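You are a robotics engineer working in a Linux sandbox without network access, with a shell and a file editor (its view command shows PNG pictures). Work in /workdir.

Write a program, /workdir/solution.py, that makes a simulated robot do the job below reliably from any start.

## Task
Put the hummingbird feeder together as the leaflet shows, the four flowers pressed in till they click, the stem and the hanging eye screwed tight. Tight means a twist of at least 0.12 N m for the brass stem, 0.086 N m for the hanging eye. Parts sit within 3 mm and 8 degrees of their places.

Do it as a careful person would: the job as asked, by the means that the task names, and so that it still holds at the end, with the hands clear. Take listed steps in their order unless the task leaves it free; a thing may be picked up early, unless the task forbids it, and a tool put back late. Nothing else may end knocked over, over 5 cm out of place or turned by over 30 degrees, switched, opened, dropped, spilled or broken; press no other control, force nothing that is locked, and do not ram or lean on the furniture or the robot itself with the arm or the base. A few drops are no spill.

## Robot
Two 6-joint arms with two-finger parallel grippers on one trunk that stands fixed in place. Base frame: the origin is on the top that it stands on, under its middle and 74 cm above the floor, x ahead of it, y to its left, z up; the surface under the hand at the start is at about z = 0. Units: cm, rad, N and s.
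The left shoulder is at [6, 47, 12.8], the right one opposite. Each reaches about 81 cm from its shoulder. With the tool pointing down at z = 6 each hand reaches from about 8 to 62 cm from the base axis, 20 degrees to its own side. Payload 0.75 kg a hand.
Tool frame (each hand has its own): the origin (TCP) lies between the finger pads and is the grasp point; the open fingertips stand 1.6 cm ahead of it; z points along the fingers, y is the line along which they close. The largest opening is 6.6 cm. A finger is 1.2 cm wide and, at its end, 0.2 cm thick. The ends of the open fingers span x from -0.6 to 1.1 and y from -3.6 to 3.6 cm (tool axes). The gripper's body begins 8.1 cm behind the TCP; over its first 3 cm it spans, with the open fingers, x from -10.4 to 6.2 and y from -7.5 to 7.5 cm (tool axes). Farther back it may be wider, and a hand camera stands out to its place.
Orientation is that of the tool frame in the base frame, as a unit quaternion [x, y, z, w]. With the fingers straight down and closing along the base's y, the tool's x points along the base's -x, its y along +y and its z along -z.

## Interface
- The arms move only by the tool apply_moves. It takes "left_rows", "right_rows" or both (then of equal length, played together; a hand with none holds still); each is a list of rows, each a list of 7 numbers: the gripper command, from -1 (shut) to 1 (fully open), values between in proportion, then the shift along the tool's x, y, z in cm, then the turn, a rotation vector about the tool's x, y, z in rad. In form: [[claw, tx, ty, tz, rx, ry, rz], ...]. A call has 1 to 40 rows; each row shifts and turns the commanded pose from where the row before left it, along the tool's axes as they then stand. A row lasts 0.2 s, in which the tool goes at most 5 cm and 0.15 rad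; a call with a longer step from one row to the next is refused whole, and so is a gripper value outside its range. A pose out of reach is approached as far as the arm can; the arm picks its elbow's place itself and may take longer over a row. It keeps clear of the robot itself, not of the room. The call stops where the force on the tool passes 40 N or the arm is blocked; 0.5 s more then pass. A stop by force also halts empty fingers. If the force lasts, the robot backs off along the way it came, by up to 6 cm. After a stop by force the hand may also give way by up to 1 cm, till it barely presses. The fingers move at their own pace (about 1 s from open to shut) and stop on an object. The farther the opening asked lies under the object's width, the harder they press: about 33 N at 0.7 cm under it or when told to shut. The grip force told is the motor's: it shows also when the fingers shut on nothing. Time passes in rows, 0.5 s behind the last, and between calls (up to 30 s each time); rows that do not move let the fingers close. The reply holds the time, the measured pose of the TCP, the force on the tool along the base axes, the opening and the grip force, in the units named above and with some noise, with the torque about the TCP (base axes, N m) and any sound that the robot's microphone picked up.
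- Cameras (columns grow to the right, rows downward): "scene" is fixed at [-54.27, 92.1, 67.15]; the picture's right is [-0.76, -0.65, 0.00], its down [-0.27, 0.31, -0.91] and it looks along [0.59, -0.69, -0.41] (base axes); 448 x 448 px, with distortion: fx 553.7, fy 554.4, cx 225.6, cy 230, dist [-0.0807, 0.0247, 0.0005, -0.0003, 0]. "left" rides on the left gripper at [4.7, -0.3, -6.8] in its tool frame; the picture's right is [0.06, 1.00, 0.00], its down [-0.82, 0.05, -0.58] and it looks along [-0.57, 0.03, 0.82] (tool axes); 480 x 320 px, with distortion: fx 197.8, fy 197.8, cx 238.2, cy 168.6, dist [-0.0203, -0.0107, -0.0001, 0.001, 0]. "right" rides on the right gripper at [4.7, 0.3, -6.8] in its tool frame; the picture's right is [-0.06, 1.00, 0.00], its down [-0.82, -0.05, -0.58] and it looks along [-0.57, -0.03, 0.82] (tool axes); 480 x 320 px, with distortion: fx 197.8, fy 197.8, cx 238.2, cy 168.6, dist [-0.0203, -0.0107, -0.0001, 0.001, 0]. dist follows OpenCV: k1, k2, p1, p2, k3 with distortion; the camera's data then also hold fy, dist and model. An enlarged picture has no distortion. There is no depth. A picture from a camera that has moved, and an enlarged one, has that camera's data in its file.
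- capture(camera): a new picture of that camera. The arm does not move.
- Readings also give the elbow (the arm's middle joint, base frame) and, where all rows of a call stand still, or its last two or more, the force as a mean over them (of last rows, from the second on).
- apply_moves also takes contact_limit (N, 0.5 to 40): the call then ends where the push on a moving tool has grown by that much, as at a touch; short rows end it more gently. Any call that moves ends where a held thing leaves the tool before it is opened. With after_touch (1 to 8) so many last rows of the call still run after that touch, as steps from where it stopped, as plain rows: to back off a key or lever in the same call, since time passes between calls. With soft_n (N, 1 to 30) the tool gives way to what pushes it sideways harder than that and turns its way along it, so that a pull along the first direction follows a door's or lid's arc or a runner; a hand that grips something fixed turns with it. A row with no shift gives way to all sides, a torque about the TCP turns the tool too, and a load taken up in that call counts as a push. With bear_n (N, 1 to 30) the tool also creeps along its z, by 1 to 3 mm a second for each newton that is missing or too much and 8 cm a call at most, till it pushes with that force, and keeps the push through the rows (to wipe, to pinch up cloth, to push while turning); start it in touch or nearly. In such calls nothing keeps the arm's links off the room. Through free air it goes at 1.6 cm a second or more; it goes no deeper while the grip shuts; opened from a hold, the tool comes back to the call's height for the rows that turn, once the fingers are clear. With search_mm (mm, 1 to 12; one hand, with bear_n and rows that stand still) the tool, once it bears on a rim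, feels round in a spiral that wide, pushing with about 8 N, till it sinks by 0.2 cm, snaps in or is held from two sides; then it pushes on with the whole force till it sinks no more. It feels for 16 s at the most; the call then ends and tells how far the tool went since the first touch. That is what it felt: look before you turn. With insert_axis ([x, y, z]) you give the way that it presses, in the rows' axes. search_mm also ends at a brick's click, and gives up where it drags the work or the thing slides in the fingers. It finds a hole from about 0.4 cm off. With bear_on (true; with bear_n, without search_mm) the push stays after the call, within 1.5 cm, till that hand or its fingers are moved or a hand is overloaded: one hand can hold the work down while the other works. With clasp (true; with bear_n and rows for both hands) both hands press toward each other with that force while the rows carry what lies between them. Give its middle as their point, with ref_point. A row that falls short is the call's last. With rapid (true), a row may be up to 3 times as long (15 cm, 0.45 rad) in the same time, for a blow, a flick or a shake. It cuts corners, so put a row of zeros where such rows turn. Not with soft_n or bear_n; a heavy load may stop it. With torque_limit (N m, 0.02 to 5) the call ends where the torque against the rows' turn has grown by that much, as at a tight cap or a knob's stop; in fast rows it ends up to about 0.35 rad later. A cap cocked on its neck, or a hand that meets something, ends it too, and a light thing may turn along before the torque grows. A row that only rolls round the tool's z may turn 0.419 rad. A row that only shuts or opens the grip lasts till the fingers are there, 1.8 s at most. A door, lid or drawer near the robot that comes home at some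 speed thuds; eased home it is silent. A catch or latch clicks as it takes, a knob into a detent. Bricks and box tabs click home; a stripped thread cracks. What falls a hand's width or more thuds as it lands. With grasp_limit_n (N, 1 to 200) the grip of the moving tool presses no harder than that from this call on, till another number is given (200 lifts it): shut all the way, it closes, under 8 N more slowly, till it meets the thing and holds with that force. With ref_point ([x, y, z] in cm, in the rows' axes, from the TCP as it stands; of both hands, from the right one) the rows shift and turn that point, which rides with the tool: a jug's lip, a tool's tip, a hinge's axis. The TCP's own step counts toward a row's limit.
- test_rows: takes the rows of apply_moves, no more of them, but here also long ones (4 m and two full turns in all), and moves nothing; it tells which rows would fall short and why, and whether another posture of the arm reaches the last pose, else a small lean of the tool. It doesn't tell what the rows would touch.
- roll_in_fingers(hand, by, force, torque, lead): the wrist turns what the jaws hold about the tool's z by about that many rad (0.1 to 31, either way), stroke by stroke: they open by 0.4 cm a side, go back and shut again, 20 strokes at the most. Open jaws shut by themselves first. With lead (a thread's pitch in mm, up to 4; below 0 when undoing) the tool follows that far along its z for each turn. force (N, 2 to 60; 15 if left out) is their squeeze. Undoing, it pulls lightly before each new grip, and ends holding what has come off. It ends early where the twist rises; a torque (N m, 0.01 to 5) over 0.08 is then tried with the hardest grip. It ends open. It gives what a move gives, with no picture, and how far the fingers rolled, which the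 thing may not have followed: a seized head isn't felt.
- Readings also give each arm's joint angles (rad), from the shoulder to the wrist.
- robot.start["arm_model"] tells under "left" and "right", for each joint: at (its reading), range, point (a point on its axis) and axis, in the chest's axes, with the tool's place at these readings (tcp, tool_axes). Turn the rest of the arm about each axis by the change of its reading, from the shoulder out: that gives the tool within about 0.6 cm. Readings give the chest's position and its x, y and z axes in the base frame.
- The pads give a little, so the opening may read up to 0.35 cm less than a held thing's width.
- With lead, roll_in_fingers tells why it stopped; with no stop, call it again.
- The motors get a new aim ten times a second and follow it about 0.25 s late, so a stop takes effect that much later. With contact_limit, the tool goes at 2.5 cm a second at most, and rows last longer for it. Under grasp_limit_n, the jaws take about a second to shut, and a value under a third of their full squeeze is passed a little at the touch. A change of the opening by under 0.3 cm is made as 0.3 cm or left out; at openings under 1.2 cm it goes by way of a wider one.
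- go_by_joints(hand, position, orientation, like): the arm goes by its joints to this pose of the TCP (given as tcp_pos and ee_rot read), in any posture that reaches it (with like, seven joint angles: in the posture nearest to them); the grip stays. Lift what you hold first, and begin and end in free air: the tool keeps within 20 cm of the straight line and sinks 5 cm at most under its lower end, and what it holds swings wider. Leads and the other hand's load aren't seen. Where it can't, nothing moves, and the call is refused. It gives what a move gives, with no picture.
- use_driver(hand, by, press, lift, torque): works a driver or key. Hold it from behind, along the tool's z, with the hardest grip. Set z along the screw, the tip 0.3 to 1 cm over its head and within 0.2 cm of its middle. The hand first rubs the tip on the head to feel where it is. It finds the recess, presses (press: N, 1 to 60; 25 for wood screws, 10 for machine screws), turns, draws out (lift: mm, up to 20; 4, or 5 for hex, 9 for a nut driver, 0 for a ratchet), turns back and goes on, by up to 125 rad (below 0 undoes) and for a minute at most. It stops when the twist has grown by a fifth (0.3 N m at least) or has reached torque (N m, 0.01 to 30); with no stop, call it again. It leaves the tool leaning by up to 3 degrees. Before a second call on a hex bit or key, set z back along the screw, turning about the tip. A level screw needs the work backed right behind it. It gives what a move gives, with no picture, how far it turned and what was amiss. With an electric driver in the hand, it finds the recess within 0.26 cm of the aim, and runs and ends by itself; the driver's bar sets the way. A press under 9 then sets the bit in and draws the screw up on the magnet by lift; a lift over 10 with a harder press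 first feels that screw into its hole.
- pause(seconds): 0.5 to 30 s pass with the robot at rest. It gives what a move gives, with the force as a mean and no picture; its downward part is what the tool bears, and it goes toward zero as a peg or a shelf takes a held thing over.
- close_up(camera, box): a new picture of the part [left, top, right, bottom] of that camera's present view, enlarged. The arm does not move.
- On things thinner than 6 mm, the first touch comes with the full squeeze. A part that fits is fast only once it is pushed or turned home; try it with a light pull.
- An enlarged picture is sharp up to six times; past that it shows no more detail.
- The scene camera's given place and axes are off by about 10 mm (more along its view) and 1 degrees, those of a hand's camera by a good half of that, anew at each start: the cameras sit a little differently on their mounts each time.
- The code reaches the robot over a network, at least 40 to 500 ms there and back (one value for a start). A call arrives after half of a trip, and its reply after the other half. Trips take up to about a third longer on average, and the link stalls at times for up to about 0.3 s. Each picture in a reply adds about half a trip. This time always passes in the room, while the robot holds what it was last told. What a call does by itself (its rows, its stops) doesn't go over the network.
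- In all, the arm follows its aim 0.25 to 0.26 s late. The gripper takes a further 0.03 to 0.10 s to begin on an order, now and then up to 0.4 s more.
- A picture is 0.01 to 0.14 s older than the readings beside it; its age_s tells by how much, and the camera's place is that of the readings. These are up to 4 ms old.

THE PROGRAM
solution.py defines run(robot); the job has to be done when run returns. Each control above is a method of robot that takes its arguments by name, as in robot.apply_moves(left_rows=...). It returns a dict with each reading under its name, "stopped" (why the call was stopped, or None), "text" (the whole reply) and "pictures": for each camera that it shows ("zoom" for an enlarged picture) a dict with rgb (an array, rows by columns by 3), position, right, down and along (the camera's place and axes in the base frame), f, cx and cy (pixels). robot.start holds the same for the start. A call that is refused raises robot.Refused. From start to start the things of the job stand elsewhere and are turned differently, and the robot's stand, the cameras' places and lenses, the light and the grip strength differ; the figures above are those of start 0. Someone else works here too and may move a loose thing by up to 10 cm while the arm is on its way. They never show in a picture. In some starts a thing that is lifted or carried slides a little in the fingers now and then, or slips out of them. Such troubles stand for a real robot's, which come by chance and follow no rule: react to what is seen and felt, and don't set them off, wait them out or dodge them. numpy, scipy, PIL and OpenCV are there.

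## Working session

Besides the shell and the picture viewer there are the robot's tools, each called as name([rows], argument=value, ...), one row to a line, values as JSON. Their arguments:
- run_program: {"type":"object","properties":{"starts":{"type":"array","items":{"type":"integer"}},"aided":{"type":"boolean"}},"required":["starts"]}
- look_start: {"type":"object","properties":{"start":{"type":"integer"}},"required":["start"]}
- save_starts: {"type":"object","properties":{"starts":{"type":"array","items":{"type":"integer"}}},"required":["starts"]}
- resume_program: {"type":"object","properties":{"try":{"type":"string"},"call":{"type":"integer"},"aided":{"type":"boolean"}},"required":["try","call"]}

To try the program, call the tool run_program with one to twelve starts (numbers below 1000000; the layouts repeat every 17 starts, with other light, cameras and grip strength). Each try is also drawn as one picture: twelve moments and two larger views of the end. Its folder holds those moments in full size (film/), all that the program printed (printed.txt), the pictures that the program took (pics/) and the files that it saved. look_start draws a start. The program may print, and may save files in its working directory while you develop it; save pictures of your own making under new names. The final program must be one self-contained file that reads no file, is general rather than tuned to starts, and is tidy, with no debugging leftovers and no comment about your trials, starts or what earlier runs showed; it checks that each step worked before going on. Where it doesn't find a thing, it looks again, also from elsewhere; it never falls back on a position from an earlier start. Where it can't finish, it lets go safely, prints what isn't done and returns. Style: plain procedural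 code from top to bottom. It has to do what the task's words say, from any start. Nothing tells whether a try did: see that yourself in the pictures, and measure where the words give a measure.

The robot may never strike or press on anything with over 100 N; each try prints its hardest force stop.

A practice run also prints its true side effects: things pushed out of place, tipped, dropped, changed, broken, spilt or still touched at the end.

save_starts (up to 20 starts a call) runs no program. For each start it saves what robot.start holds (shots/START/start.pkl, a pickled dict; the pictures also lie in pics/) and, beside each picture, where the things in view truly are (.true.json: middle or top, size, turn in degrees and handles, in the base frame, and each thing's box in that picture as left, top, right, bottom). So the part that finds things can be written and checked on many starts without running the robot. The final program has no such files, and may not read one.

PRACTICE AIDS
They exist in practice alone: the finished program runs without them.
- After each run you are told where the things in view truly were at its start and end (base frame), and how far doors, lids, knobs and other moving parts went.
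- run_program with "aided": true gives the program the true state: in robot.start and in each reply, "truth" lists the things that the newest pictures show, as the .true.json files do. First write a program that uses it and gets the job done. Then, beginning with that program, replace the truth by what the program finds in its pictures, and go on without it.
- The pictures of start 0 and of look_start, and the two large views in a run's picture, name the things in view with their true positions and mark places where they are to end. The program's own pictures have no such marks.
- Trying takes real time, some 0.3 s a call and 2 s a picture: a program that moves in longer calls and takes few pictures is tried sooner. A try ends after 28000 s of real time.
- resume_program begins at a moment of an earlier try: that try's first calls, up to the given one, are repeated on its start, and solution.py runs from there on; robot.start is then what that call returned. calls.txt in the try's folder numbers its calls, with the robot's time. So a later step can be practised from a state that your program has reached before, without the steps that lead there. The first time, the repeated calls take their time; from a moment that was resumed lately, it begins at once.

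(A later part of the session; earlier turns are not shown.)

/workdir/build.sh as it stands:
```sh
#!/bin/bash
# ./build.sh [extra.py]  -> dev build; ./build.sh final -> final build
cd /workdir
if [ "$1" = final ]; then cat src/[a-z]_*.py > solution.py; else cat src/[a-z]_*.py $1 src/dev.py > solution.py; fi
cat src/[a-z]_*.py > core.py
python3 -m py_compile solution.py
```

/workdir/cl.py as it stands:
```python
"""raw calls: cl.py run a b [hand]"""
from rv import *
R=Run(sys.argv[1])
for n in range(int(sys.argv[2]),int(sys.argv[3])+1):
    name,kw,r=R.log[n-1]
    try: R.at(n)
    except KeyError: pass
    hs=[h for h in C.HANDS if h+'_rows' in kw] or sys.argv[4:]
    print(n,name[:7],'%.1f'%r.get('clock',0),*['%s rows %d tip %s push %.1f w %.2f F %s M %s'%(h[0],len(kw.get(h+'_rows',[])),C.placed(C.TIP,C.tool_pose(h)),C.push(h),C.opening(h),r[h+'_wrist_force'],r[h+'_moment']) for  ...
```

```bash
cd /workdir && cat src/j_assembly.py
```

```text
# ---------------------------------------------------------------- putting the feeder together

SEAT = {"dish": 0.0, "cover": 2.1, "flower": 2.35, "stem": 4.8, "moat": 13.3, "eye": 15.3}  # height of each part's foot
# Heights of a part's foot: where it meets its seat if it is out of line, where it has gone in, and where it is taken to.
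ENTRY = {"cover": (3.8, 2.8, 2.45), "flower": (3.2, 2.72, 2.5), "stem": (5.9, 5.45, 4.4), "moat": (16.2, 15.4, 15.05),
         "eye": (16.2, 14.9, 14.9)}
MISSES = [(0, 0), (0, 0), (0.15, 0), (-0.15, 0), (0, 0.15), (0, -0.15)]
PITCH = 0.1
# The wrist's stroke, the twist that ends it, the turns from entry to seat, and how far up the part
# the fingertips are for screwing and how far apart.
Screw = namedtuple("Screw", "stroke twist turns tips width")
SCREWS = {"stem": Screw(4.6, 0.065, 6, 5.4, 1.3), "eye": Screw(np.pi, 0.1, 7, 1.9, 0.45)}
FOOT_GRIP, FOOT_FLATS = (SEAT["stem"] + 0.3) * UP, 2.55  # where the stem's foot is gripped, and its width
SIDE_TILT = 0.6  # at which the gripper's body passes the stem's top
TIGHT, TIGHTEST, FOOT_TIGHT = 0.17, 0.22, 0.35  # N m as the wrist reads them; its own friction adds about 0.03


def fitted(kind=None):
    return [part for part in state["parts"] if "seat" in part and kind in (None, part["kind"])]


def note_feeder(pose):
    state["feeder"] = pose[0] * [1, 1, 0], about(2, bearing(pose[1][:, 0]))
    state["site"] = state["feeder"][0]
    for part in fitted():
        part["pose"] = compose(state["feeder"], part["seat"])


def note_fitted(part, spot):
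    """From now on the part goes with the feeder, its foot on this spot of it."""
    part["seat"] = spot, about(2, bearing(part["pose"][1][:, 0]) - bearing(state["feeder"][1][:, 0]))
    note_feeder(state["feeder"])


def feeder_shape():
    return shape(*[(kind, round(part["seat"][0][2], 1)) for kind in ("cover", "dish", "stem", "moat") for part in fitted(kind)])


def cover_turn(pose, view):
    """The feeder's pose, turned about its axis till the cover's spokes and ports suit the picture."""
    marks = dict(feeder_shape(), edges=cover_marks() + SEAT["cover"] * np.eye(9)[2])
    found = search(marks, [(pose[0], pose[1] @ about(2, angle)) for angle in np.arange(-26, 27) * 0.03], view, 0)
    return max(found, key=lambda each: each[0] - 0.1 * np.sum(turn_between(pose[1], each[1][1]) ** 2))[1]


def sight_feeder(views, within=1.5):
    """Where these pictures show the feeder, as far as it is built."""
    held = [part_points(part) for part in state["parts"] if "held" in part]
    whole, give, heights = hiding(views[-1], held), ([1, 1, 0.3], [0.015, 0.015, 0.1]), np.outer(range(-2, 3), UP)
    pose = locate(feeder_shape(), [shifted(state["feeder"], 0.3 * by) for by in heights], [whole], within, *give)[0]
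    if fitted("cover"):
        pose = cover_turn(pose, whole)
    flowers = [placed(skin("flower"), compose(pose, part["seat"])) for part in fitted("flower")]
    views = [hiding(view, held + flowers) for view in views[::-1]]
    pose, share = locate(feeder_shape(), [shifted(pose, 0.15 * by) for by in heights], views, 0.6, *give)
    if share < 0.3:
        raise Trouble("the feeder is not where it was")
    note_feeder(pose)
    for moat in fitted("moat"):
        if moat.get("fast"):  # it shows best where the stem's top is
            seat = compose(pose, moat["seat"])
            pose = shifted(pose, fit(single("moat"), seat, views, [0.3, 0.3, 0.1], 0.02)[0][0] - seat[0])
    return pose


def watch(hand):
    """Set a hand so that its camera sees the feeder from the side."""
    yaws, heights = (each.ravel() for each in np.meshgrid(YAWS, [9, 13, 17]))
    pos = state["site"] - 20 * heading(yaws) + np.outer(heights, UP)
    set_claw(hand, FULL_OPENING)
    travel(hand, cheapest(hand, pos, tilted(yaws, 0.35), FULL_OPENING, 0.1 * heights - np.cos(yaws + SIDE[hand] * np.pi / 2)))


def sight_across(view, part):
    """Where the other hand's camera sees a held part."""
    pose, axes = compose(tool_pose(part["hand"]), part["held"]), camera(view)[1]
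    poses = [shifted(pose, depth * axes[:, 2]) for depth in np.arange(-3, 4) * 0.35]
    pose, share = locate(single(part["kind"]), poses, [view], 1.5, 0.7, 0.05, axes)
    if share < 0.3:
        raise Trouble("the other hand's camera does not see the %s" % part["kind"])
    return pose


def aim(hand, part, entry, viewer):
    """The tool pose that sets the held part on a spot of the feeder, in line with it; both are taken from one picture."""
    if viewer == hand:
        views = look(hand, np.vstack([surroundings(part, 0.3), placed(circle(1, 0) + entry, state["feeder"])]))
        seen = sight_held(views[0], part)
    else:
        sight_held(capture(hand), part)
        views = look(viewer, np.vstack([surroundings(part, 0.3), part_points(fitted("dish")[0])]))
        seen = sight_across(views[0], part)
    check_grip(part)
    feeder, tool, foot = sight_feeder(views), tool_pose(hand), part["held"][0]
    rot = turn(np.cross(tool[1] @ part["held"][1][:, 2], feeder[1][:, 2] if viewer == hand else UP)) @ tool[1]
    return placed(foot, tool) + placed(entry, feeder) - seen[0] - rot @ foot, rot


def hold_feeder(hand):
    """Press on the cover with shut fingers, between two flowers and leaning away from the stem."""
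    gap, turned = (each.ravel() for each in np.meshgrid(np.pi / 4 + np.arange(4) * np.pi / 2, np.arange(-4, 5) * 0.15))
    spots = placed(5.6 * heading(gap) + (SEAT["cover"] + 1.05) * UP, state["feeder"])
    yaws, point = gap + bearing(state["feeder"][1][:, 0]) + turned, TIP - [0.55, 0, 0]
    rot, own_side = tilted(yaws, -0.66), np.cos(yaws - bearing(state["shoulder"][hand] - state["site"]))
    pos, rot = cheapest(hand, spots - rot @ point + 0.6 * UP, rot, 0, 2 * turned ** 2 - 3 * own_side)
    set_claw(hand, 0)
    travel(hand, (pos + 3 * UP, rot))
    if land(hand, (pos - 0.6 * UP, rot), point, 1.5, 15, 0.25, 1.5):
        raise Trouble("the %s hand does not meet the cover" % hand)


def enter(hand, part, spot, yaws, viewer):
    """Bring the held part down till it has gone into its seat, above a spot of the feeder."""
    kind, (top, inside, bottom) = part["kind"], ENTRY[part["kind"]]
    entry, rot = spot + top * UP, tilted(yaws, skew_of(part))
    pos = placed(entry, state["feeder"]) - rot @ part["held"][0]
    aside = (RADIUS[kind] + 0.3 + 3.3 * max(-skew_of(part), 0)) * (viewer == hand) * heading(yaws)
    aside += (2.0 if viewer == hand else 3.6) * UP
    cost = effort(hand, pos, rot, GRIPS[kind].wide, obstacles(hand, fitted("stem")[0] if kind in ("moat", "eye") else None))
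    cost += np.minimum(strain(hand, joints_for(hand, pos + aside, rot)), 20)
    if not np.isfinite(cost.min()):
        raise Trouble("the %s hand finds no room to fit the %s" % (hand, kind))
    pos, rot, aside = (each[cost.argmin()] for each in (pos, rot, aside))
    travel(hand, lifted(hand, (pos + aside, rot), 1))
    if kind in SCREWS:
        sight_feeder([capture(hand)])
        hold_feeder(OTHER[hand])
    for miss in MISSES:
        go(hand, (pos + aside, rot))
        pos, rot = aim(hand, part, entry, viewer)
        goal, foot = (pos + about(2, bearing(rot[:, 0]))[:, :2] @ miss, rot), part["held"][0]
        touches = not land(hand, goal, foot, 2.6 if kind == "cover" else 1.2, 10, 0.25, top - bottom)
        height = top + placed(foot, tool_pose(hand))[2] - placed(foot, goal)[2]
        if (touches and (height < inside or in_line(part, height))) if kind in SCREWS else height < inside:
            return
        go(hand, raised(hand, goal, aside[2]))
    raise Trouble("the %s does not go into its seat" % kind)


def on_thread(kind, turns):
    """Where a screwed part's foot is on the feeder after so many turns."""
    return UP * (SEAT[kind] + PITCH * max(SCREWS[kind].turns - turns, 0))


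def in_line(part, felt):
    """Whether the held stem or eye, whose foot is felt to rest at this height, stands at the start of its thread."""
    height = on_thread(part["kind"], 0)[2]
    if felt > height + 0.7:
        return False
    views = look(part["hand"], surroundings(part, 1.5))
    seen = sight_held(views[0], part)
    foot, lens = placed(np.array([seen[0], camera(views[0])[0]]), inverse(sight_feeder(views)))
    return np.linalg.norm((lens + (foot - lens) * (height - lens[2]) / (foot[2] - lens[2]))[:2]) < 0.3


def choose_site():
    """The spot for the feeder that both arms reach best, with as few small parts in the way as may be."""
    dish = loose("dish")[0]
    spots = np.vstack([np.pad(PLAN[::2, ::2].reshape(-1, 2), ((0, 0), (0, 1))), dish["pose"][0] * [1, 1, 0]])
    cost = sum(0.12 * np.maximum(reach_of(hand, spots) - 48, 0) ** 2 for hand in HANDS)
    cost[-1] -= 2
    for mask, room in ((state["fixtures"] > 0, 12.8), (on_block(PLAN), 7.8), (~state["table"], 10)):
        lack = room - distance_transform_edt(~mask, sampling=PLAN_CELL)[plan_cells(spots)]
        cost += 50 * np.maximum(lack, 0) + 0.4 * np.maximum(lack + 2.5, 0)
    for peg in placed(PEGS, state["block"]):
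        cost += 50 * np.maximum(12 - np.linalg.norm((spots - peg)[:, :2], axis=1), 0)
    for part in state["parts"]:
        distance = np.linalg.norm((spots - centre(part))[:, :2], axis=1)
        if part["kind"] == "cover":
            cost += 50 * np.maximum(RADIUS["cover"] + RADIUS["dish"] + 1 - distance, 0)
        elif part is not dish:
            cost += distance < in_the_way(part)
    return spots[cost.argmin()]


def in_the_way(part):
    """How near to the feeder's middle a loose part is under the cover or too close to it for the fingers."""
    return RADIUS["cover"] + RADIUS[part["kind"]] + 1


def set_dish():
    if not loose("dish"):
        raise Trouble("no dish is to be seen")
    dish = loose("dish")[0]
    state["site"] = site = choose_site()
    small = loose("flower") + loose("moat") + loose("eye") + [stem for stem in loose("stem") if tipped(stem["pose"]) > 0.5]
    blocking = [part for part in small if np.linalg.norm((centre(part) - site)[:2]) < in_the_way(part)
                or not np.isfinite(grip_cost(part))]
    while blocking:
        part = min(blocking, key=grip_cost)
        put_aside(take(part)[0], part)
        blocking = [other for other in blocking if other is not part]
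    if np.linalg.norm((centre(dish) - site)[:2]) > 0.5:
        put_down(take(dish)[0], dish, site[None])
    state["feeder"] = dish["pose"]
    note_fitted(dish, np.zeros(3))
    dish["fast"] = True


def fit_cover():
    hand, cover = fetch("cover")
    watch(OTHER[hand])
    spoke = tilted(YAWS, skew_of(cover)) @ cover["held"][1] @ heading(np.pi / 4)
    enter(hand, cover, np.zeros(3), YAWS[np.cos(4 * (bearing(spoke) - 1.1)) > 0.4], OTHER[hand])
    foot = cover["held"][0]
    sink(hand, foot, placed(foot, tool_pose(hand))[2] - 1.2, 10, 0.2)
    let_go(hand, cover)
    state["feeder"] = state["feeder"][0], cover["pose"][1]
    note_fitted(cover, SEAT["cover"] * UP)
    sight_feeder([capture(hand)])
    cover["fast"] = True


def clicked():
    return any("snap" in line or "click" in line for line in state["heard"])


def set_flower():
    """Stand a flower in the free port that is nearest to the hand's shoulder."""
    hand, flower = fetch("flower")
    taken = [part["seat"][0] for part in fitted("flower")]
    free = [port * [1, 1, 0] for port in PORTS if all(np.linalg.norm((port - spot)[:2]) > 1 for spot in taken)]
    port = min(free, key=lambda port: reach_of(hand, placed(port, state["feeder"])))
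    state["heard"].clear()
    enter(hand, flower, port, YAWS, hand)
    let_go(hand, flower)
    note_fitted(flower, port + SEAT["flower"] * UP)
    flower["fast"] = clicked()


def press_flower(flower):
    """Press a flower that stands in its port till it clicks, with the tips of the shut fingers."""
    hand = min(HANDS, key=lambda hand: np.linalg.norm(tool_pose(hand)[0] - flower["pose"][0]))
    yaws, tilts = (each.ravel() for each in np.meshgrid(YAWS, [-0.15, 0, 0.15, 0.3]))
    rot, boss = tilted(yaws, tilts), 2.1 * UP
    extra = 60 * tilts ** 2 + 0.5 * np.linalg.norm(turn_between(tool_pose(hand)[1], rot), axis=1)
    pos, rot = cheapest(hand, placed(boss, flower["pose"]) - rot @ TIP, rot, 0, extra, flower)
    set_claw(hand, GRIPS["flower"].wide)
    travel(hand, (pos + 2.5 * UP, rot))
    views = look(hand, surroundings(flower, 0.5))
    sight_feeder(views)
    goal = placed(boss, sight_standing(views, flower)) - rot @ TIP, rot
    set_claw(hand, 0)
    state["heard"].clear()
    if land(hand, goal, TIP, 1.2, 10, 0.25, 1.0):
        raise Trouble("the fingers missed the flower")
    for _ in range(12):
        if not clicked() and push(hand) < 31:
            bear(hand, push(hand) + 5)
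    flower["presses"] = flower.get("presses", 0) + 1
    flower["fast"] = clicked() or flower["presses"] > 1
    ease(hand)
    withdraw(hand)


def fit_flower():
    waiting = [flower for flower in fitted("flower") if not flower.get("fast")]
    if waiting:
        press_flower(waiting[0])
    else:
        set_flower()


def wound_back(hand, kind):
    """The yaw from which a whole stroke can be made."""
    return bearing(state["site"] - state["shoulder"][hand]) + SCREWS[kind].stroke / 2


def screwing_grip(hand, part, pose):
    """The tool pose that grips a part on its thread, wound back; the eye is taken by the faces of its ring."""
    yaw = wound_back(hand, part["kind"])
    if part["kind"] == "eye":
        yaw += wrapped(2 * (bearing(pose[1][:, 0]) - yaw + 0.4)) / 2 - 0.4
    return placed(SCREWS[part["kind"]].tips * UP, pose) - tilted(yaw, 0.0) @ TIP, tilted(yaw, 0.0)


def regrip(hand, part):
    """Look how a part stands on its thread and take hold of it afresh."""
    go(hand, raised(hand, screwing_grip(hand, part, part["pose"]), 0.8))
    seen = sight_standing(look(hand, surroundings(part, 0.5)), part)
    goal = screwing_grip(hand, part, seen)
    state["feeder"] = shifted(state["feeder"], seen[0] - part["pose"][0])
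    part["pose"] = seen
    note_fitted(part, part["seat"][0])
    settle(hand, goal, TIP, 0.1)
    sink(hand, TIP, placed(TIP, goal)[2], 11, 0.25)
    set_claw(hand, 0, grasp_limit_n=200)
    if abs(opening(hand) / SCREWS[part["kind"]].width - 1) > 0.6:
        raise Trouble("the fingers missed the %s" % part["kind"])


def screw_down(hand, part):
    """Turn the part that the hand grips on its thread, stroke by stroke, till it stops twice at its seat."""
    kind, screw, stops = part["kind"], SCREWS[part["kind"]], 0
    for _ in range(24):
        press(hand, 7)
        before = joints(hand)[5]
        stopped = roll(hand, min(screw.stroke, 2.8 - before), PAD, 0.14, torque_limit=screw.twist)
        angle = joints(hand)[5] - before
        press(OTHER[hand], 15)
        part["turns"] = part.get("turns", 0) + angle / (2 * np.pi)
        left = screw.turns - part["turns"]
        part["seat"] = on_thread(kind, part["turns"]), part["seat"][1] @ about(2, -angle)
        note_feeder(state["feeder"])
        ease(hand)
        set_claw(hand, GRIPS[kind].wide)
        stops = stops + 1 if stopped else 0
        if (stops > 1 and angle < 1.2 and left < 4) or left < -3:
            return
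        roll(hand, -angle, PAD)
        regrip(hand, part)
    raise Trouble("the %s does not come to its seat" % kind)


def twist(hand):
    """The torque in N m with which the wrist rolls."""
    return -read_pose(hand)[1][:, 2] @ state["reading"][hand + "_moment"]


def swing_round(hand, point, yaws):
    """Grip the stem's foot with a point of the fingers and go through these yaws. True if the stem is tight:
    the wrist feels it, or the foot's corners pry the jaws open."""
    rots = tilted(yaws, SIDE_TILT)
    go(hand, (placed(FOOT_GRIP, state["feeder"]) - rots[0] @ (point + 3 * UP), rots[0]))
    press(OTHER[hand], 22)
    spots = placed(FOOT_GRIP, sight_feeder([capture(hand)])) - rots @ point
    land(hand, (spots[0], rots[0]), point, 1.2, 11, 0.3)
    set_claw(hand, 0, grasp_limit_n=200)
    twists, least, tight = [0], opening(hand), False
    for q in (joints_for(hand, spots, rots) + aimed_joints(hand) - joints(hand))[1:]:
        if not tight and abs(opening(hand) - FOOT_FLATS) < 0.3:
            drive(hand, [q])
            twists, least = [twists[-1], twist(hand)], min(least, opening(hand))
            tight = np.mean(twists) > FOOT_TIGHT or (abs(least - FOOT_FLATS) < 0.05 and opening(hand) > least + 0.06)
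    set_claw(hand, 4.6)
    pos, rot = tool_pose(hand)
    go(hand, (pos - 3 * rot[:, 2], rot))
    return tight


def tighten_stem(hand, stem):
    """The shaft is too thin for the full twist, so take the eight-sided foot from the side and swing round it."""
    point, yaws = TIP + [0.55, 0, 0], bearing(state["site"] - state["shoulder"][hand]) + np.arange(0.8, -1.5, -0.08)
    set_claw(hand, 4.6)
    go(hand, lifted(hand, tool_pose(hand), 7))
    rots = tilted(yaws, SIDE_TILT)
    spots = placed(FOOT_GRIP, sight_feeder([capture(hand)])) - rots @ point
    cost = np.convolve(effort(hand, spots, rots, 4.6, obstacles(hand, stem)), np.ones(12) / 12, "valid")
    first = np.argmin(cost + 0.1 * abs(np.arange(len(cost)) - 10))
    if not np.isfinite(cost[first]):
        raise Trouble("the %s hand finds no room at the stem's foot" % hand)
    travel(hand, (spots[first] - 10 * rots[first][:, 2], rots[first]))
    tight = any(swing_round(hand, point, yaws[first:first + 12]) for _ in range(3))
    pos, rot = tool_pose(hand)
    go(hand, (pos - 7 * rot[:, 2], rot))
    if not tight:
        raise Trouble("the stem does not get tight")


def tighten_eye(hand, eye):
    """Twist the eye in small steps till the wrist feels it tight; that twist goes through the stem's thread as well."""
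    press(OTHER[hand], 22)
    regrip(hand, eye)
    press(hand, 9)
    twists = [0]
    while len(twists) < 40 and sum(twists[-4:]) < 4 * TIGHTEST:
        roll(hand, 0.049, PAD)
        twists.append(twist(hand))
    ease(hand)
    set_claw(hand, GRIPS["eye"].wide)
    withdraw(hand)
    if np.convolve(twists, np.ones(4)).max() < 4 * TIGHT:
        raise Trouble("the eye does not get tight")


def fit_screw(kind):
    """Set the stem or the eye on its thread and screw it tight, with the other hand holding the feeder down."""
    if fitted(kind):
        part = fitted(kind)[0]
        hand = part["hand"]
        set_claw(hand, GRIPS[kind].wide)
        travel(hand, lifted(hand, screwing_grip(hand, part, part["pose"]), LENGTH[kind] - SCREWS[kind].tips + 1))
        sight_feeder([capture(hand)])
        hold_feeder(OTHER[hand])
        regrip(hand, part)
    else:
        hand, part = fetch(kind)
        enter(hand, part, np.zeros(3), np.array([wound_back(hand, kind)]), hand)
        part["pose"] = compose(tool_pose(hand), part.pop("held"))
        note_fitted(part, on_thread(kind, 0))
    screw_down(hand, part)
    if kind == "stem":
        tighten_stem(hand, part)
    else:
        tighten_eye(hand, part)
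    part["fast"] = True
    ease(OTHER[hand])
    withdraw(OTHER[hand])
    park(OTHER[hand])


def fit_moat():
    if not fitted("moat"):
        hand, moat = fetch("moat")
        enter(hand, moat, np.zeros(3), YAWS, hand)
        go(hand, shifted(tool_pose(hand), -1.0 * UP))
        sink(hand, moat["held"][0], SEAT["moat"] - 1, 9, 0.25)
        let_go(hand, moat)
        note_fitted(moat, SEAT["moat"] * UP)
        views = look(hand, surroundings(moat, 1.0))
        feeder = sight_feeder(views)
        if np.linalg.norm(placed(sight_standing(views, moat)[0], inverse(feeder)) - SEAT["moat"] * UP) > 0.7:
            raise Trouble("the moat does not sit on the stem's shoulder")
    fitted("moat")[0]["fast"] = True
```

```bash
cd /workdir && python3 cl.py 043_start15 1 44 | cut -c1-130; python3 rv.py 043_start15 46 47; cat x43.py; cat mkres.py
```

```text
1 apply_m 1699.2 l rows 5 tip [21.85  0.88 17.94] push -4.7 w 4.00 F [-7.6, 17.1, -7.9] M [-0.3, -0.05, 0.01] 
2 capture 0.0 
3 close_u 0.0 
4 apply_m 1701.2 l rows 4 tip [21.87  0.65 17.68] push 3.7 w 4.00 F [2.3, -5.4, 5.2] M [0.31, 0.19, -0.02] 
5 apply_m 1702.3 l rows 2 tip [21.87  0.65 17.57] push 2.6 w 4.00 F [0.1, 1.3, 2.6] M [0.07, 0.04, -0.05] 
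6 apply_m 1703.3 l rows 2 tip [21.84  0.69 17.25] push 2.8 w 4.00 F [0.7, 1.2, 2.6] M [-0.03, 0.02, 0.0] 
7 apply_m 1704.4 l rows 2 tip [21.83  0.69 17.18] push 2.4 w 4.00 F [-0.9, 4.0, 2.2] M [0.13, 0.09, -0.03] 
8 apply_m 1705.4 l rows 2 tip [21.86  0.68 17.04] push -0.0 w 4.00 F [-1.3, 6.5, -0.7] M [0.03, 0.07, -0.02] 
9 apply_m 1706.9 l rows 1 tip [21.8   0.57 16.96] push 0.6 w 0.41 F [-2.3, 7.7, -0.2] M [0.01, 0.15, -0.02] 
10 apply_m 1707.7 l rows 1 tip [21.78  0.57 16.95] push 2.0 w 0.41 F [-4.0, 12.0, -0.1] M [-0.34, 0.02, -0.02] 
11 apply_m 1708.5 l rows 1 tip [21.76  0.56 16.94] push 6.3 w 0.41 F [-2.8, 7.2, 5.3] M [-0.03, -0.13, 0.0] 
12 apply_m 1710.2 l rows 24 tip [21.83  0.58 16.93] push 3.7 w 0.41 F [2.3, -8.2, 5.0] M [0.11, 0.12, -0.08] stopped in row 4 (lef
13 apply_m 1711.1 r rows 1 tip [18.44 -3.33  3.26] push 3.0 w 0.00 F [0.2, -5.1, 3.6] M [0.16, -0.01, 0.19] 
14 apply_m 1712.1 r rows 1 tip [18.5  -3.29  3.27] push 9.3 w 0.00 F [0.4, -10.8, 10.9] M [0.22, 0.16, 0.23] 
15 apply_m 1713.0 r rows 1 tip [18.5  -3.26  3.26] push 11.1 w 0.00 F [-1.5, -6.6, 12.7] M [-0.07, -0.02, -0.14] 
16 apply_m 1713.8 r rows 1 tip [18.52 -3.25  3.27] push 12.2 w 0.00 F [-1.4, -10.2, 14.0] M [0.13, 0.26, 0.14] 
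17 apply_m 1714.7 r rows 1 tip [18.52 -3.21  3.25] push 14.5 w 0.00 F [-1.8, -7.2, 16.1] M [0.01, 0.0, -0.09] 
18 apply_m 1715.9 l rows 1 tip [21.86  0.59 16.95] push 2.9 w 4.01 F [3.4, -6.7, 4.4] M [0.33, 0.04, -0.01] 
19 apply_m 1716.9 l rows 2 tip [21.83  0.48 16.94] push 1.4 w 4.01 F [1.4, -4.4, 1.7] M [-0.1, -0.03, -0.04] 
20 apply_m 1718.4 l rows 4 tip [21.72  0.84 18.51] push -6.2 w 4.01 F [0.0, 1.4, -7.1] M [-0.36, -0.03, 0.04] 
21 capture 0.0 
22 close_u 0.0 
23 apply_m 1720.4 l rows 4 tip [22.37  1.11 17.89] push 3.1 w 4.01 F [6.9, -19.9, 6.7] M [0.32, 0.18, -0.07] 
24 apply_m 1721.8 l rows 4 tip [21.99  0.83 19.05] push 2.9 w 4.01 F [6.9, -16.8, 6.5] M [0.28, 0.19, -0.04] 
25 apply_m 1722.9 l rows 2 tip [21.99  0.85 18.76] push 3.9 w 4.01 F [4.8, -11.7, 6.6] M [0.35, 0.16, -0.05] 
26 apply_m 1723.9 l rows 2 tip [21.97  0.87 18.75] push -3.6 w 4.01 F [-2.8, 10.1, -5.9] M [-0.35, -0.05, -0.04] 
27 apply_m 1725.0 l rows 2 tip [21.96  0.85 18.75] push 2.6 w 4.01 F [-0.3, 0.0, 3.3] M [0.31, 0.21, -0.07] 
28 apply_m 1726.0 l rows 2 tip [21.86  0.8  18.71] push 0.3 w 4.01 F [-2.0, 5.3, -0.9] M [-0.2, 0.0, -0.03] 
29 apply_m 1727.0 l rows 2 tip [21.84  0.81 18.51] push 3.9 w 4.01 F [1.8, -3.2, 5.1] M [0.31, 0.14, 0.01] 
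30 apply_m 1728.1 l rows 2 tip [21.91  0.88 18.01] push -3.6 w 4.01 F [-5.8, 18.1, -6.9] M [-0.32, -0.16, -0.02] 
31 apply_m 1729.1 l rows 2 tip [21.93  0.84 17.93] push 4.2 w 4.01 F [0.8, -4.2, 5.5] M [0.35, 0.07, 0.01] 
32 apply_m 1730.1 l rows 2 tip [21.92  0.82 17.78] push 3.0 w 4.01 F [0.4, 0.8, 3.5] M [0.26, 0.13, 0.01] 
33 apply_m 1731.2 l rows 2 tip [21.94  0.75 17.54] push 4.5 w 4.01 F [2.1, -2.6, 5.6] M [0.32, 0.11, -0.01] 
34 apply_m 1732.2 l rows 2 tip [21.95  0.74 17.04] push -1.6 w 4.01 F [-4.5, 12.4, -3.4] M [-0.12, -0.07, -0.03] 
35 apply_m 1733.6 l rows 1 tip [21.93  0.82 16.96] push 3.1 w 0.42 F [-4.4, 16.3, 0.4] M [-0.36, -0.1, -0.03] 
36 apply_m 1734.5 l rows 1 tip [21.94  0.81 16.96] push 5.9 w 0.42 F [1.3, -1.3, 6.7] M [0.23, 0.2, -0.04] 
37 apply_m 1735.5 l rows 24 tip [21.98  0.83 16.95] push 5.7 w 0.43 F [2.3, -5.0, 6.1] M [-0.16, 0.04, -0.18] stopped in row 3 (le
38 apply_m 1736.4 r rows 1 tip [18.6  -2.94  3.28] push 4.3 w 0.00 F [-1.2, 1.3, 4.5] M [-0.18, -0.26, -0.22] 
39 apply_m 1737.2 r rows 1 tip [18.62 -2.93  3.28] push 7.4 w 0.00 F [0.4, -6.0, 8.2] M [0.19, 0.28, 0.13] 
40 apply_m 1738.1 r rows 1 tip [18.62 -2.89  3.28] push 7.4 w 0.00 F [1.7, -6.6, 8.1] M [0.28, 0.12, 0.33] 
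41 apply_m 1738.9 r rows 1 tip [18.64 -2.85  3.26] push 13.8 w 0.00 F [-2.0, -9.8, 15.7] M [0.04, 0.15, 0.0] 
42 apply_m 1740.2 l rows 1 tip [21.96  0.83 16.94] push 2.5 w 4.01 F [2.4, -5.5, 3.7] M [0.2, 0.14, -0.01] 
43 apply_m 1741.2 r rows 1 tip [18.69 -2.75  3.26] push 18.4 w 0.00 F [-1.8, -12.1, 20.6] M [0.13, 0.17, 0.07] 
44 apply_m 1742.1 r rows 1 tip [18.71 -2.72  3.25] push 22.2 w 0.00 F [-2.5, -11.2, 24.4] M [0.1, -0.05, -0.09] 

def experiment(robot):
    hand = 'left'; eye = fitted('eye')[0]
    regrip(hand, eye)
    screw_down(hand, eye)
    tighten_eye(hand, eye)
    eye['fast'] = True
    ease(OTHER[hand]); withdraw(OTHER[hand]); park(OTHER[hand]); free_hands()
"""mkres.py run picture_call exp.py : solution.py that restores the program's state and runs experiment(robot)"""
import sys, pickle, base64, zlib, subprocess
run, n, exp = sys.argv[1], int(sys.argv[2]), sys.argv[3]
subprocess.run(['./build.sh'])
D = pickle.load(open('runs/%s/log.pkl' % run, 'rb')); log = D['log']
S = dict(D['fixed']); S.update(log[n - 1][2]['state']); S['errors'] = D['fixed']['errors']
S['reading'] = next(r for _, _, r in log[:n][::-1] if 'left_joint angles' in r)
blob = base64.b85encode(zlib.compress(pickle.dumps((S, D['start'])))).decode()
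open('solution.py', 'a').write('''
import base64, zlib
SAVED, START = pickle.loads(zlib.decompress(base64.b85decode(%r)))
def main_run(robot):
    robot.r.start.update({k: v for k, v in START.items() if k not in robot.r.start}); robot.start = START
    begin(robot); state.update(SAVED)
    experiment(robot)
''' % blob + open(exp).read())
print(len(blob))
```

View /workdir/m1.png

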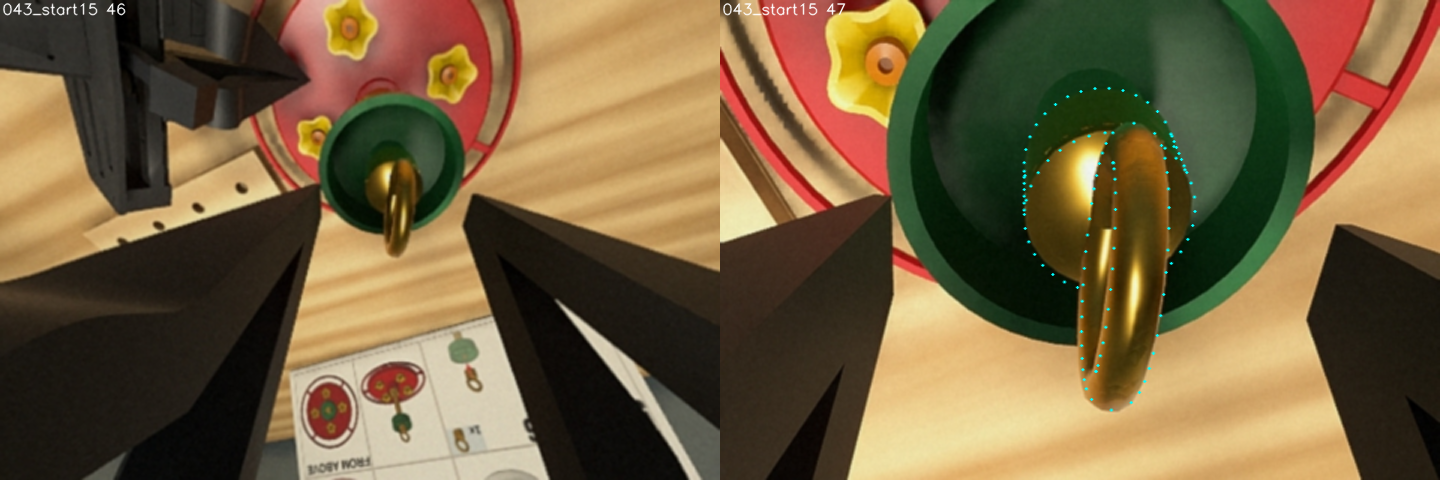

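```bash
cd /workdir && cat src/a_head.py src/b_arm.py
```

```text
"""Put the hummingbird feeder together: dish, cover, four flowers, stem, moat, eye.

Lengths are in cm. A pose is a pair (position, rotation matrix) in the base frame; a part's
frame has its origin in the middle of its foot and z along its axis.
"""
from collections import namedtuple
from contextlib import suppress
from functools import cache, partial

import cv2
import numpy as np
from scipy.linalg import block_diag
from scipy.ndimage import distance_transform_edt, map_coordinates
from scipy.optimize import least_squares
from scipy.spatial import KDTree
from scipy.spatial.transform import Rotation

HANDS = ("left", "right")
OTHER = {"left": "right", "right": "left"}
SIDE = {"left": 1.0, "right": -1.0}
UP = np.array([0.0, 0.0, 1.0])
state = {}


class Trouble(Exception):
    """A step did not work."""


def unit(v):
    return v / np.linalg.norm(v, axis=-1, keepdims=True)


def turn(vector):
    """Rotation matrix (or matrices) of a rotation vector."""
    return Rotation.from_rotvec(vector).as_matrix()


def about(axis, angle):
    return turn(np.multiply.outer(angle, np.eye(3)[axis]))


def turn_between(rot_a, rot_b):
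    """Rotation vector, in the base frame, that takes rot_a to rot_b."""
    return Rotation.from_matrix(rot_b @ rot_a.T).as_rotvec()


def compose(a, b):
    return a[0] + a[1] @ b[0], a[1] @ b[1]


def inverse(a):
    return -a[1].T @ a[0], a[1].T


def placed(points, pose):
    return points @ pose[1].T + pose[0]


def heading(yaw):
    return about(2, yaw)[..., 0]


def bearing(way):
    return np.arctan2(way[..., 1], way[..., 0])


def wrapped(angle):
    return (angle + np.pi) % (2 * np.pi) - np.pi


def shifted(pose, by):
    return pose[0] + by, pose[1]


def tipped(pose):
    return np.arccos(np.clip(pose[1][2, 2], -1, 1))


def pointing_down(yaw, lean=(0.0, 0.0)):
    """Tool rotation with the camera facing `yaw` and the fingers leaning toward `lean` (rad)."""
    return turn([lean[1], -lean[0], 0.0]) @ tilted(yaw, 0.0)


def tilted(yaw, tilt):
    """Tool rotation (or many) with the camera facing `yaw` and the fingers leaning that way by `tilt`."""
    return about(2, yaw) @ about(1, np.pi - tilt)


# ---------------------------------------------------------------- arms

UPPER_ARM, UPPER_ARM_BEND, FOREARM, WRIST_TO_TCP = 30.594, 0.1974, 30.0, 19.97
JOINT_LOW = np.array([-3.0, -1.75, 0.15, -2.0, 0.3, -2.95])
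JOINT_HIGH = np.array([3.0, 1.18, 3.0, 2.0, 2.16, 2.95])
FULL_OPENING = 6.6
SHOULDER_SAG = 0.0008  # rad for each cm of reach
SHOULDER_GIVE = 0.001  # rad for each N
JOG = np.array([0.008, 0, -0.014, -0.02, 0.022, 0.02])  # frees the joints and hardly moves the TCP


def forward(hand, q):
    """TCP position, tool rotation and elbow position at joint angles q (one set or many)."""
    waist = about(2, q[..., 0])
    elbow = state["shoulder"][hand] + UPPER_ARM * (waist @ about(1, q[..., 1] + UPPER_ARM_BEND))[..., 2]
    forearm = waist @ about(1, q[..., 1] + q[..., 2])
    rot = forearm @ about(2, q[..., 3]) @ about(1, q[..., 4]) @ about(2, q[..., 5])
    return elbow + FOREARM * forearm[..., 2] + WRIST_TO_TCP * rot[..., 2], rot, elbow


def joints_for(hand, pos, rot):
    """Joint readings that truly put the tool at this pose (or these poses); nan if out of reach."""
    wrist = pos - WRIST_TO_TCP * rot[..., 2] - state["shoulder"][hand]
    span = np.linalg.norm(wrist, axis=-1)
    waist = np.arctan2(wrist[..., 1], wrist[..., 0])
    slope = np.arccos(wrist[..., 2] / span)
    reach = np.clip(span, 1.0, UPPER_ARM + FOREARM - 1e-6)
    upper = slope - np.arccos((reach ** 2 + UPPER_ARM ** 2 - FOREARM ** 2) / (2 * reach * UPPER_ARM))
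    lower = slope + np.arccos((reach ** 2 + FOREARM ** 2 - UPPER_ARM ** 2) / (2 * reach * FOREARM))
    m = np.swapaxes(about(2, waist) @ about(1, lower), -1, -2) @ rot
    q = np.stack([waist, upper - UPPER_ARM_BEND, lower - upper + UPPER_ARM_BEND,
                  np.arctan2(m[..., 1, 2], m[..., 0, 2]), np.arccos(np.clip(m[..., 2, 2], -1, 1)),
                  np.arctan2(m[..., 2, 1], -m[..., 2, 0])], axis=-1)
    return np.where((span > reach)[..., None], np.nan, q - state["errors"][hand][:6])


def reachable(hand, q):
    if np.isnan(q).any():
        raise Trouble("a pose is out of the %s arm's reach" % hand)
    return q


def joints(hand):
    """Joint readings, signed so that both arms count alike."""
    flip = -SIDE[hand]
    return np.delete(state["reading"][hand + "_joint angles"], 2) * [flip, 1, 1, flip, 1, flip]


def aimed_joints(hand):
    return joints_for(hand, *state["aim"][hand]) + state["errors"][hand][:6]


def read_pose(hand):
    return np.array(state["reading"][hand + "_tcp_pos"], float), forward(hand, joints(hand))[1]


def corrected(hand, q, tcp):
    """Where the tool truly is: the reading, corrected by the calibrated joint offsets."""
    pos, rot, _ = forward(hand, q + state["errors"][hand][:6])
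    return pos + tcp - forward(hand, q)[0], rot


def tool_pose(hand):
    return corrected(hand, joints(hand), read_pose(hand)[0])


def opening(hand):
    return state["reading"][hand + "_grip_width"]


def reach_of(hand, pos):
    return np.linalg.norm((pos - state["shoulder"][hand])[..., :2], axis=-1)


def push(hand):
    """Downward push in N as the shoulder feels it; the other joints' friction drops out."""
    reading, pos = state["reading"], read_pose(hand)[0]
    torque = np.cross(pos - state["shoulder"][hand], reading[hand + "_wrist_force"])
    torque += 100 * np.array(reading[hand + "_moment"])
    return -torque @ about(2, joints(hand)[0])[:, 1] / reach_of(hand, pos)


def listen(reply):
    state["heard"] += [line for line in reply["text"].splitlines() if line.startswith("heard")]
    return reply


def play(hand, aims, rest=1, **options):
    """Command the tool through a list of poses; returns why it was stopped, if it was."""
    poses, claw = [state["aim"][hand], *aims], 2 * state["claw"][hand] / FULL_OPENING - 1
    poses += poses[-1:] * rest
    rows = [[claw, *(a[1].T @ (b[0] - a[0])), *(a[1].T @ turn_between(a[1], b[1]))] for a, b in zip(poses, poses[1:])]
    for first in range(0, len(rows), 40):
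        batch = np.array(rows[first:first + 40], float).tolist()
        state["reading"] = listen(state["robot"].apply_moves(**{hand + "_rows": batch}, **options))
        state["aim"][hand] = poses[first + len(batch)]
        if state["reading"]["stopped"]:
            state["aim"] = {each: read_pose(each) for each in HANDS}
            return state["reading"]["stopped"]
    return None


def between(start, end, step, swing=0.12):
    """Evenly spaced poses on the straight way from one pose to another."""
    shift, spin = end[0] - start[0], turn_between(start[1], end[1])
    count = int(np.ceil(max(np.linalg.norm(shift) / step, np.linalg.norm(spin) / swing, 1e-6)))
    return [(start[0] + shift * i / count, turn(spin * i / count) @ start[1]) for i in range(1, count + 1)]


def drive(hand, route, rest=1, **options):
    """Command the arm through a list of joint angles."""
    aims = [state["aim"][hand]]
    for pose in zip(*forward(hand, reachable(hand, np.array(route)))[:2]):
        aims += between(aims[-1], pose, 4.0, 0.145)
    stopped = play(hand, aims[1:], rest, **options)
    if stopped:
        raise Trouble("the %s arm was stopped: %s" % (hand, stopped))


def with_lag(hand, route, lag):
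    """Commands for a route: the joints trail them, and the shoulder much more so when it lifts."""
    lag = np.tile(lag, (len(route), 1))
    lifting = np.diff(route[:, 1], prepend=joints(hand)[1]) < 0
    sag = -SHOULDER_SAG * reach_of(hand, forward(hand, route)[0])
    lag[:, 1] = np.where(lifting, np.minimum(lag[:, 1], sag), np.maximum(lag[:, 1], -0.006))
    return route + lag


def straight(hand, start, goal, step=1.5):
    """Joint angles along the straight way between two true poses."""
    return reachable(hand, joints_for(hand, *map(np.array, zip(*between(start, goal, step)))))


def go(hand, goal, step=1.5):
    drive(hand, with_lag(hand, straight(hand, tool_pose(hand), goal, step), aimed_joints(hand) - joints(hand)))


def raised(hand, pose, by):
    """The pose that the shoulder alone lifts this one to."""
    q = reachable(hand, joints_for(hand, *pose)) + state["errors"][hand][:6]
    q[1] -= by / reach_of(hand, pose[0])
    return forward(hand, q)[:2]


def landing(hand, point, height):
    """The pose that the shoulder alone takes the tool to, for a point of it to be at this height."""
    pos, rot = tool_pose(hand)
    shoulder, waist = state["shoulder"][hand], about(2, joints(hand)[0] + state["errors"][hand][0])
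    outward, _, up = (pos + rot @ point - shoulder) @ waist
    swing = turn(waist[:, 1] * (np.arctan2(up, outward) - np.arcsin((height - shoulder[2]) / np.hypot(up, outward))))
    return shoulder + swing @ (pos - shoulder), swing @ rot


def settle(hand, goal, point, within=0.07):
    """Set all joints but the shoulder so that a point of the tool will land on its goal. The joints stick,
    so each try jogs them loose and lets them arrive from the same side."""
    target = goal[0] + goal[1] @ point
    for attempt in range(14):
        pos, rot = landing(hand, point, target[2])
        off = joints_for(hand, *goal) - joints_for(hand, pos, rot)
        off[1] = 0
        if np.linalg.norm(pos + rot @ point - target) < within * (1 + attempt / 10) and abs(off).max() < 0.02:
            return
        if attempt:
            state["trail"][hand] += off / min(attempt, 2)
        aim = joints(hand) + off + state["trail"][hand]
        aim[1] = aimed_joints(hand)[1]
        drive(hand, [aim + JOG, aim + JOG, aim])


def sink(hand, point, height, limit, step=0.15):
    """Lower a point of the tool by the shoulder alone, which keeps it from straying.
    False if the hand bears with limit N before it is at that height."""
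    for _ in range(50):
        pos, rot = tool_pose(hand)
        gap = (pos + rot @ point)[2] - height
        if gap < 0.07 or push(hand) >= limit:
            break
        aim = aimed_joints(hand)
        aim[1] = max(aim[1], joints(hand)[1] - 0.008) + min(step, max(0.7 * gap, 0.1)) / reach_of(hand, pos)
        drive(hand, [aim])
    return gap < 0.07


def set_claw(hand, width, **options):
    state["claw"][hand] = float(np.clip(width, 0, FULL_OPENING))
    play(hand, [], **options)


def roll(hand, angle, point, step=0.4, **options):
    """Roll the wrist about a point of the tool; returns why it was stopped, if it was."""
    pos, rot = state["aim"][hand]
    rots = rot @ about(2, np.linspace(0, angle, int(abs(angle) / step) + 2)[1:])
    stopped = play(hand, [(pos, r) for r in rots], ref_point=list(map(float, point)), **options)
    if not stopped:
        state["aim"][hand] = pos + (rot - rots[-1]) @ point, rots[-1]
    return stopped


def bear(hand, force):
    """Set the shoulder to push down with about this many N; its friction holds it between -5 and 4."""
    aim = aimed_joints(hand)
    aim[1] += np.clip(force - push(hand), -25, 15) * SHOULDER_GIVE
    drive(hand, [aim], rest=0)


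def sweep(hand, q_from, q_to):
    """Joint angles along an arc round the shoulder, with height and reach changing evenly."""
    ends = forward(hand, np.array([q_from, q_to]) + state["errors"][hand][:6])[0] - state["shoulder"][hand]
    angle, reach = np.arctan2(ends[:, 1], ends[:, 0]), np.hypot(ends[:, 0], ends[:, 1])
    length = np.linalg.norm([np.ptp(angle) * reach.max(), np.ptp(reach), np.ptp(ends[:, 2])])
    change = q_to - q_from
    swing = abs(change[[0, 3, 5]]).sum() + abs(change[[1, 2, 4]].sum())
    count = int(max(length / 2.0, swing / 0.09)) + 2
    share = (1 - np.cos(np.linspace(0, np.pi, count + 1))) / 2
    plain = q_from + np.outer(share, change)
    rot = forward(hand, plain + state["errors"][hand][:6])[1]
    angle, reach, height = (np.interp(share, [0, 1], v) for v in (angle, reach, ends[:, 2]))
    pos = np.column_stack([reach * np.cos(angle), reach * np.sin(angle), height]) + state["shoulder"][hand]
    route = joints_for(hand, pos, rot)[1:]
    return route if ((route > JOINT_LOW - 0.05) & (route < JOINT_HIGH + 0.05)).all() else plain[1:]


def follow(hand, route):
    drive(hand, with_lag(hand, route, np.zeros(6)), rest=2)
```

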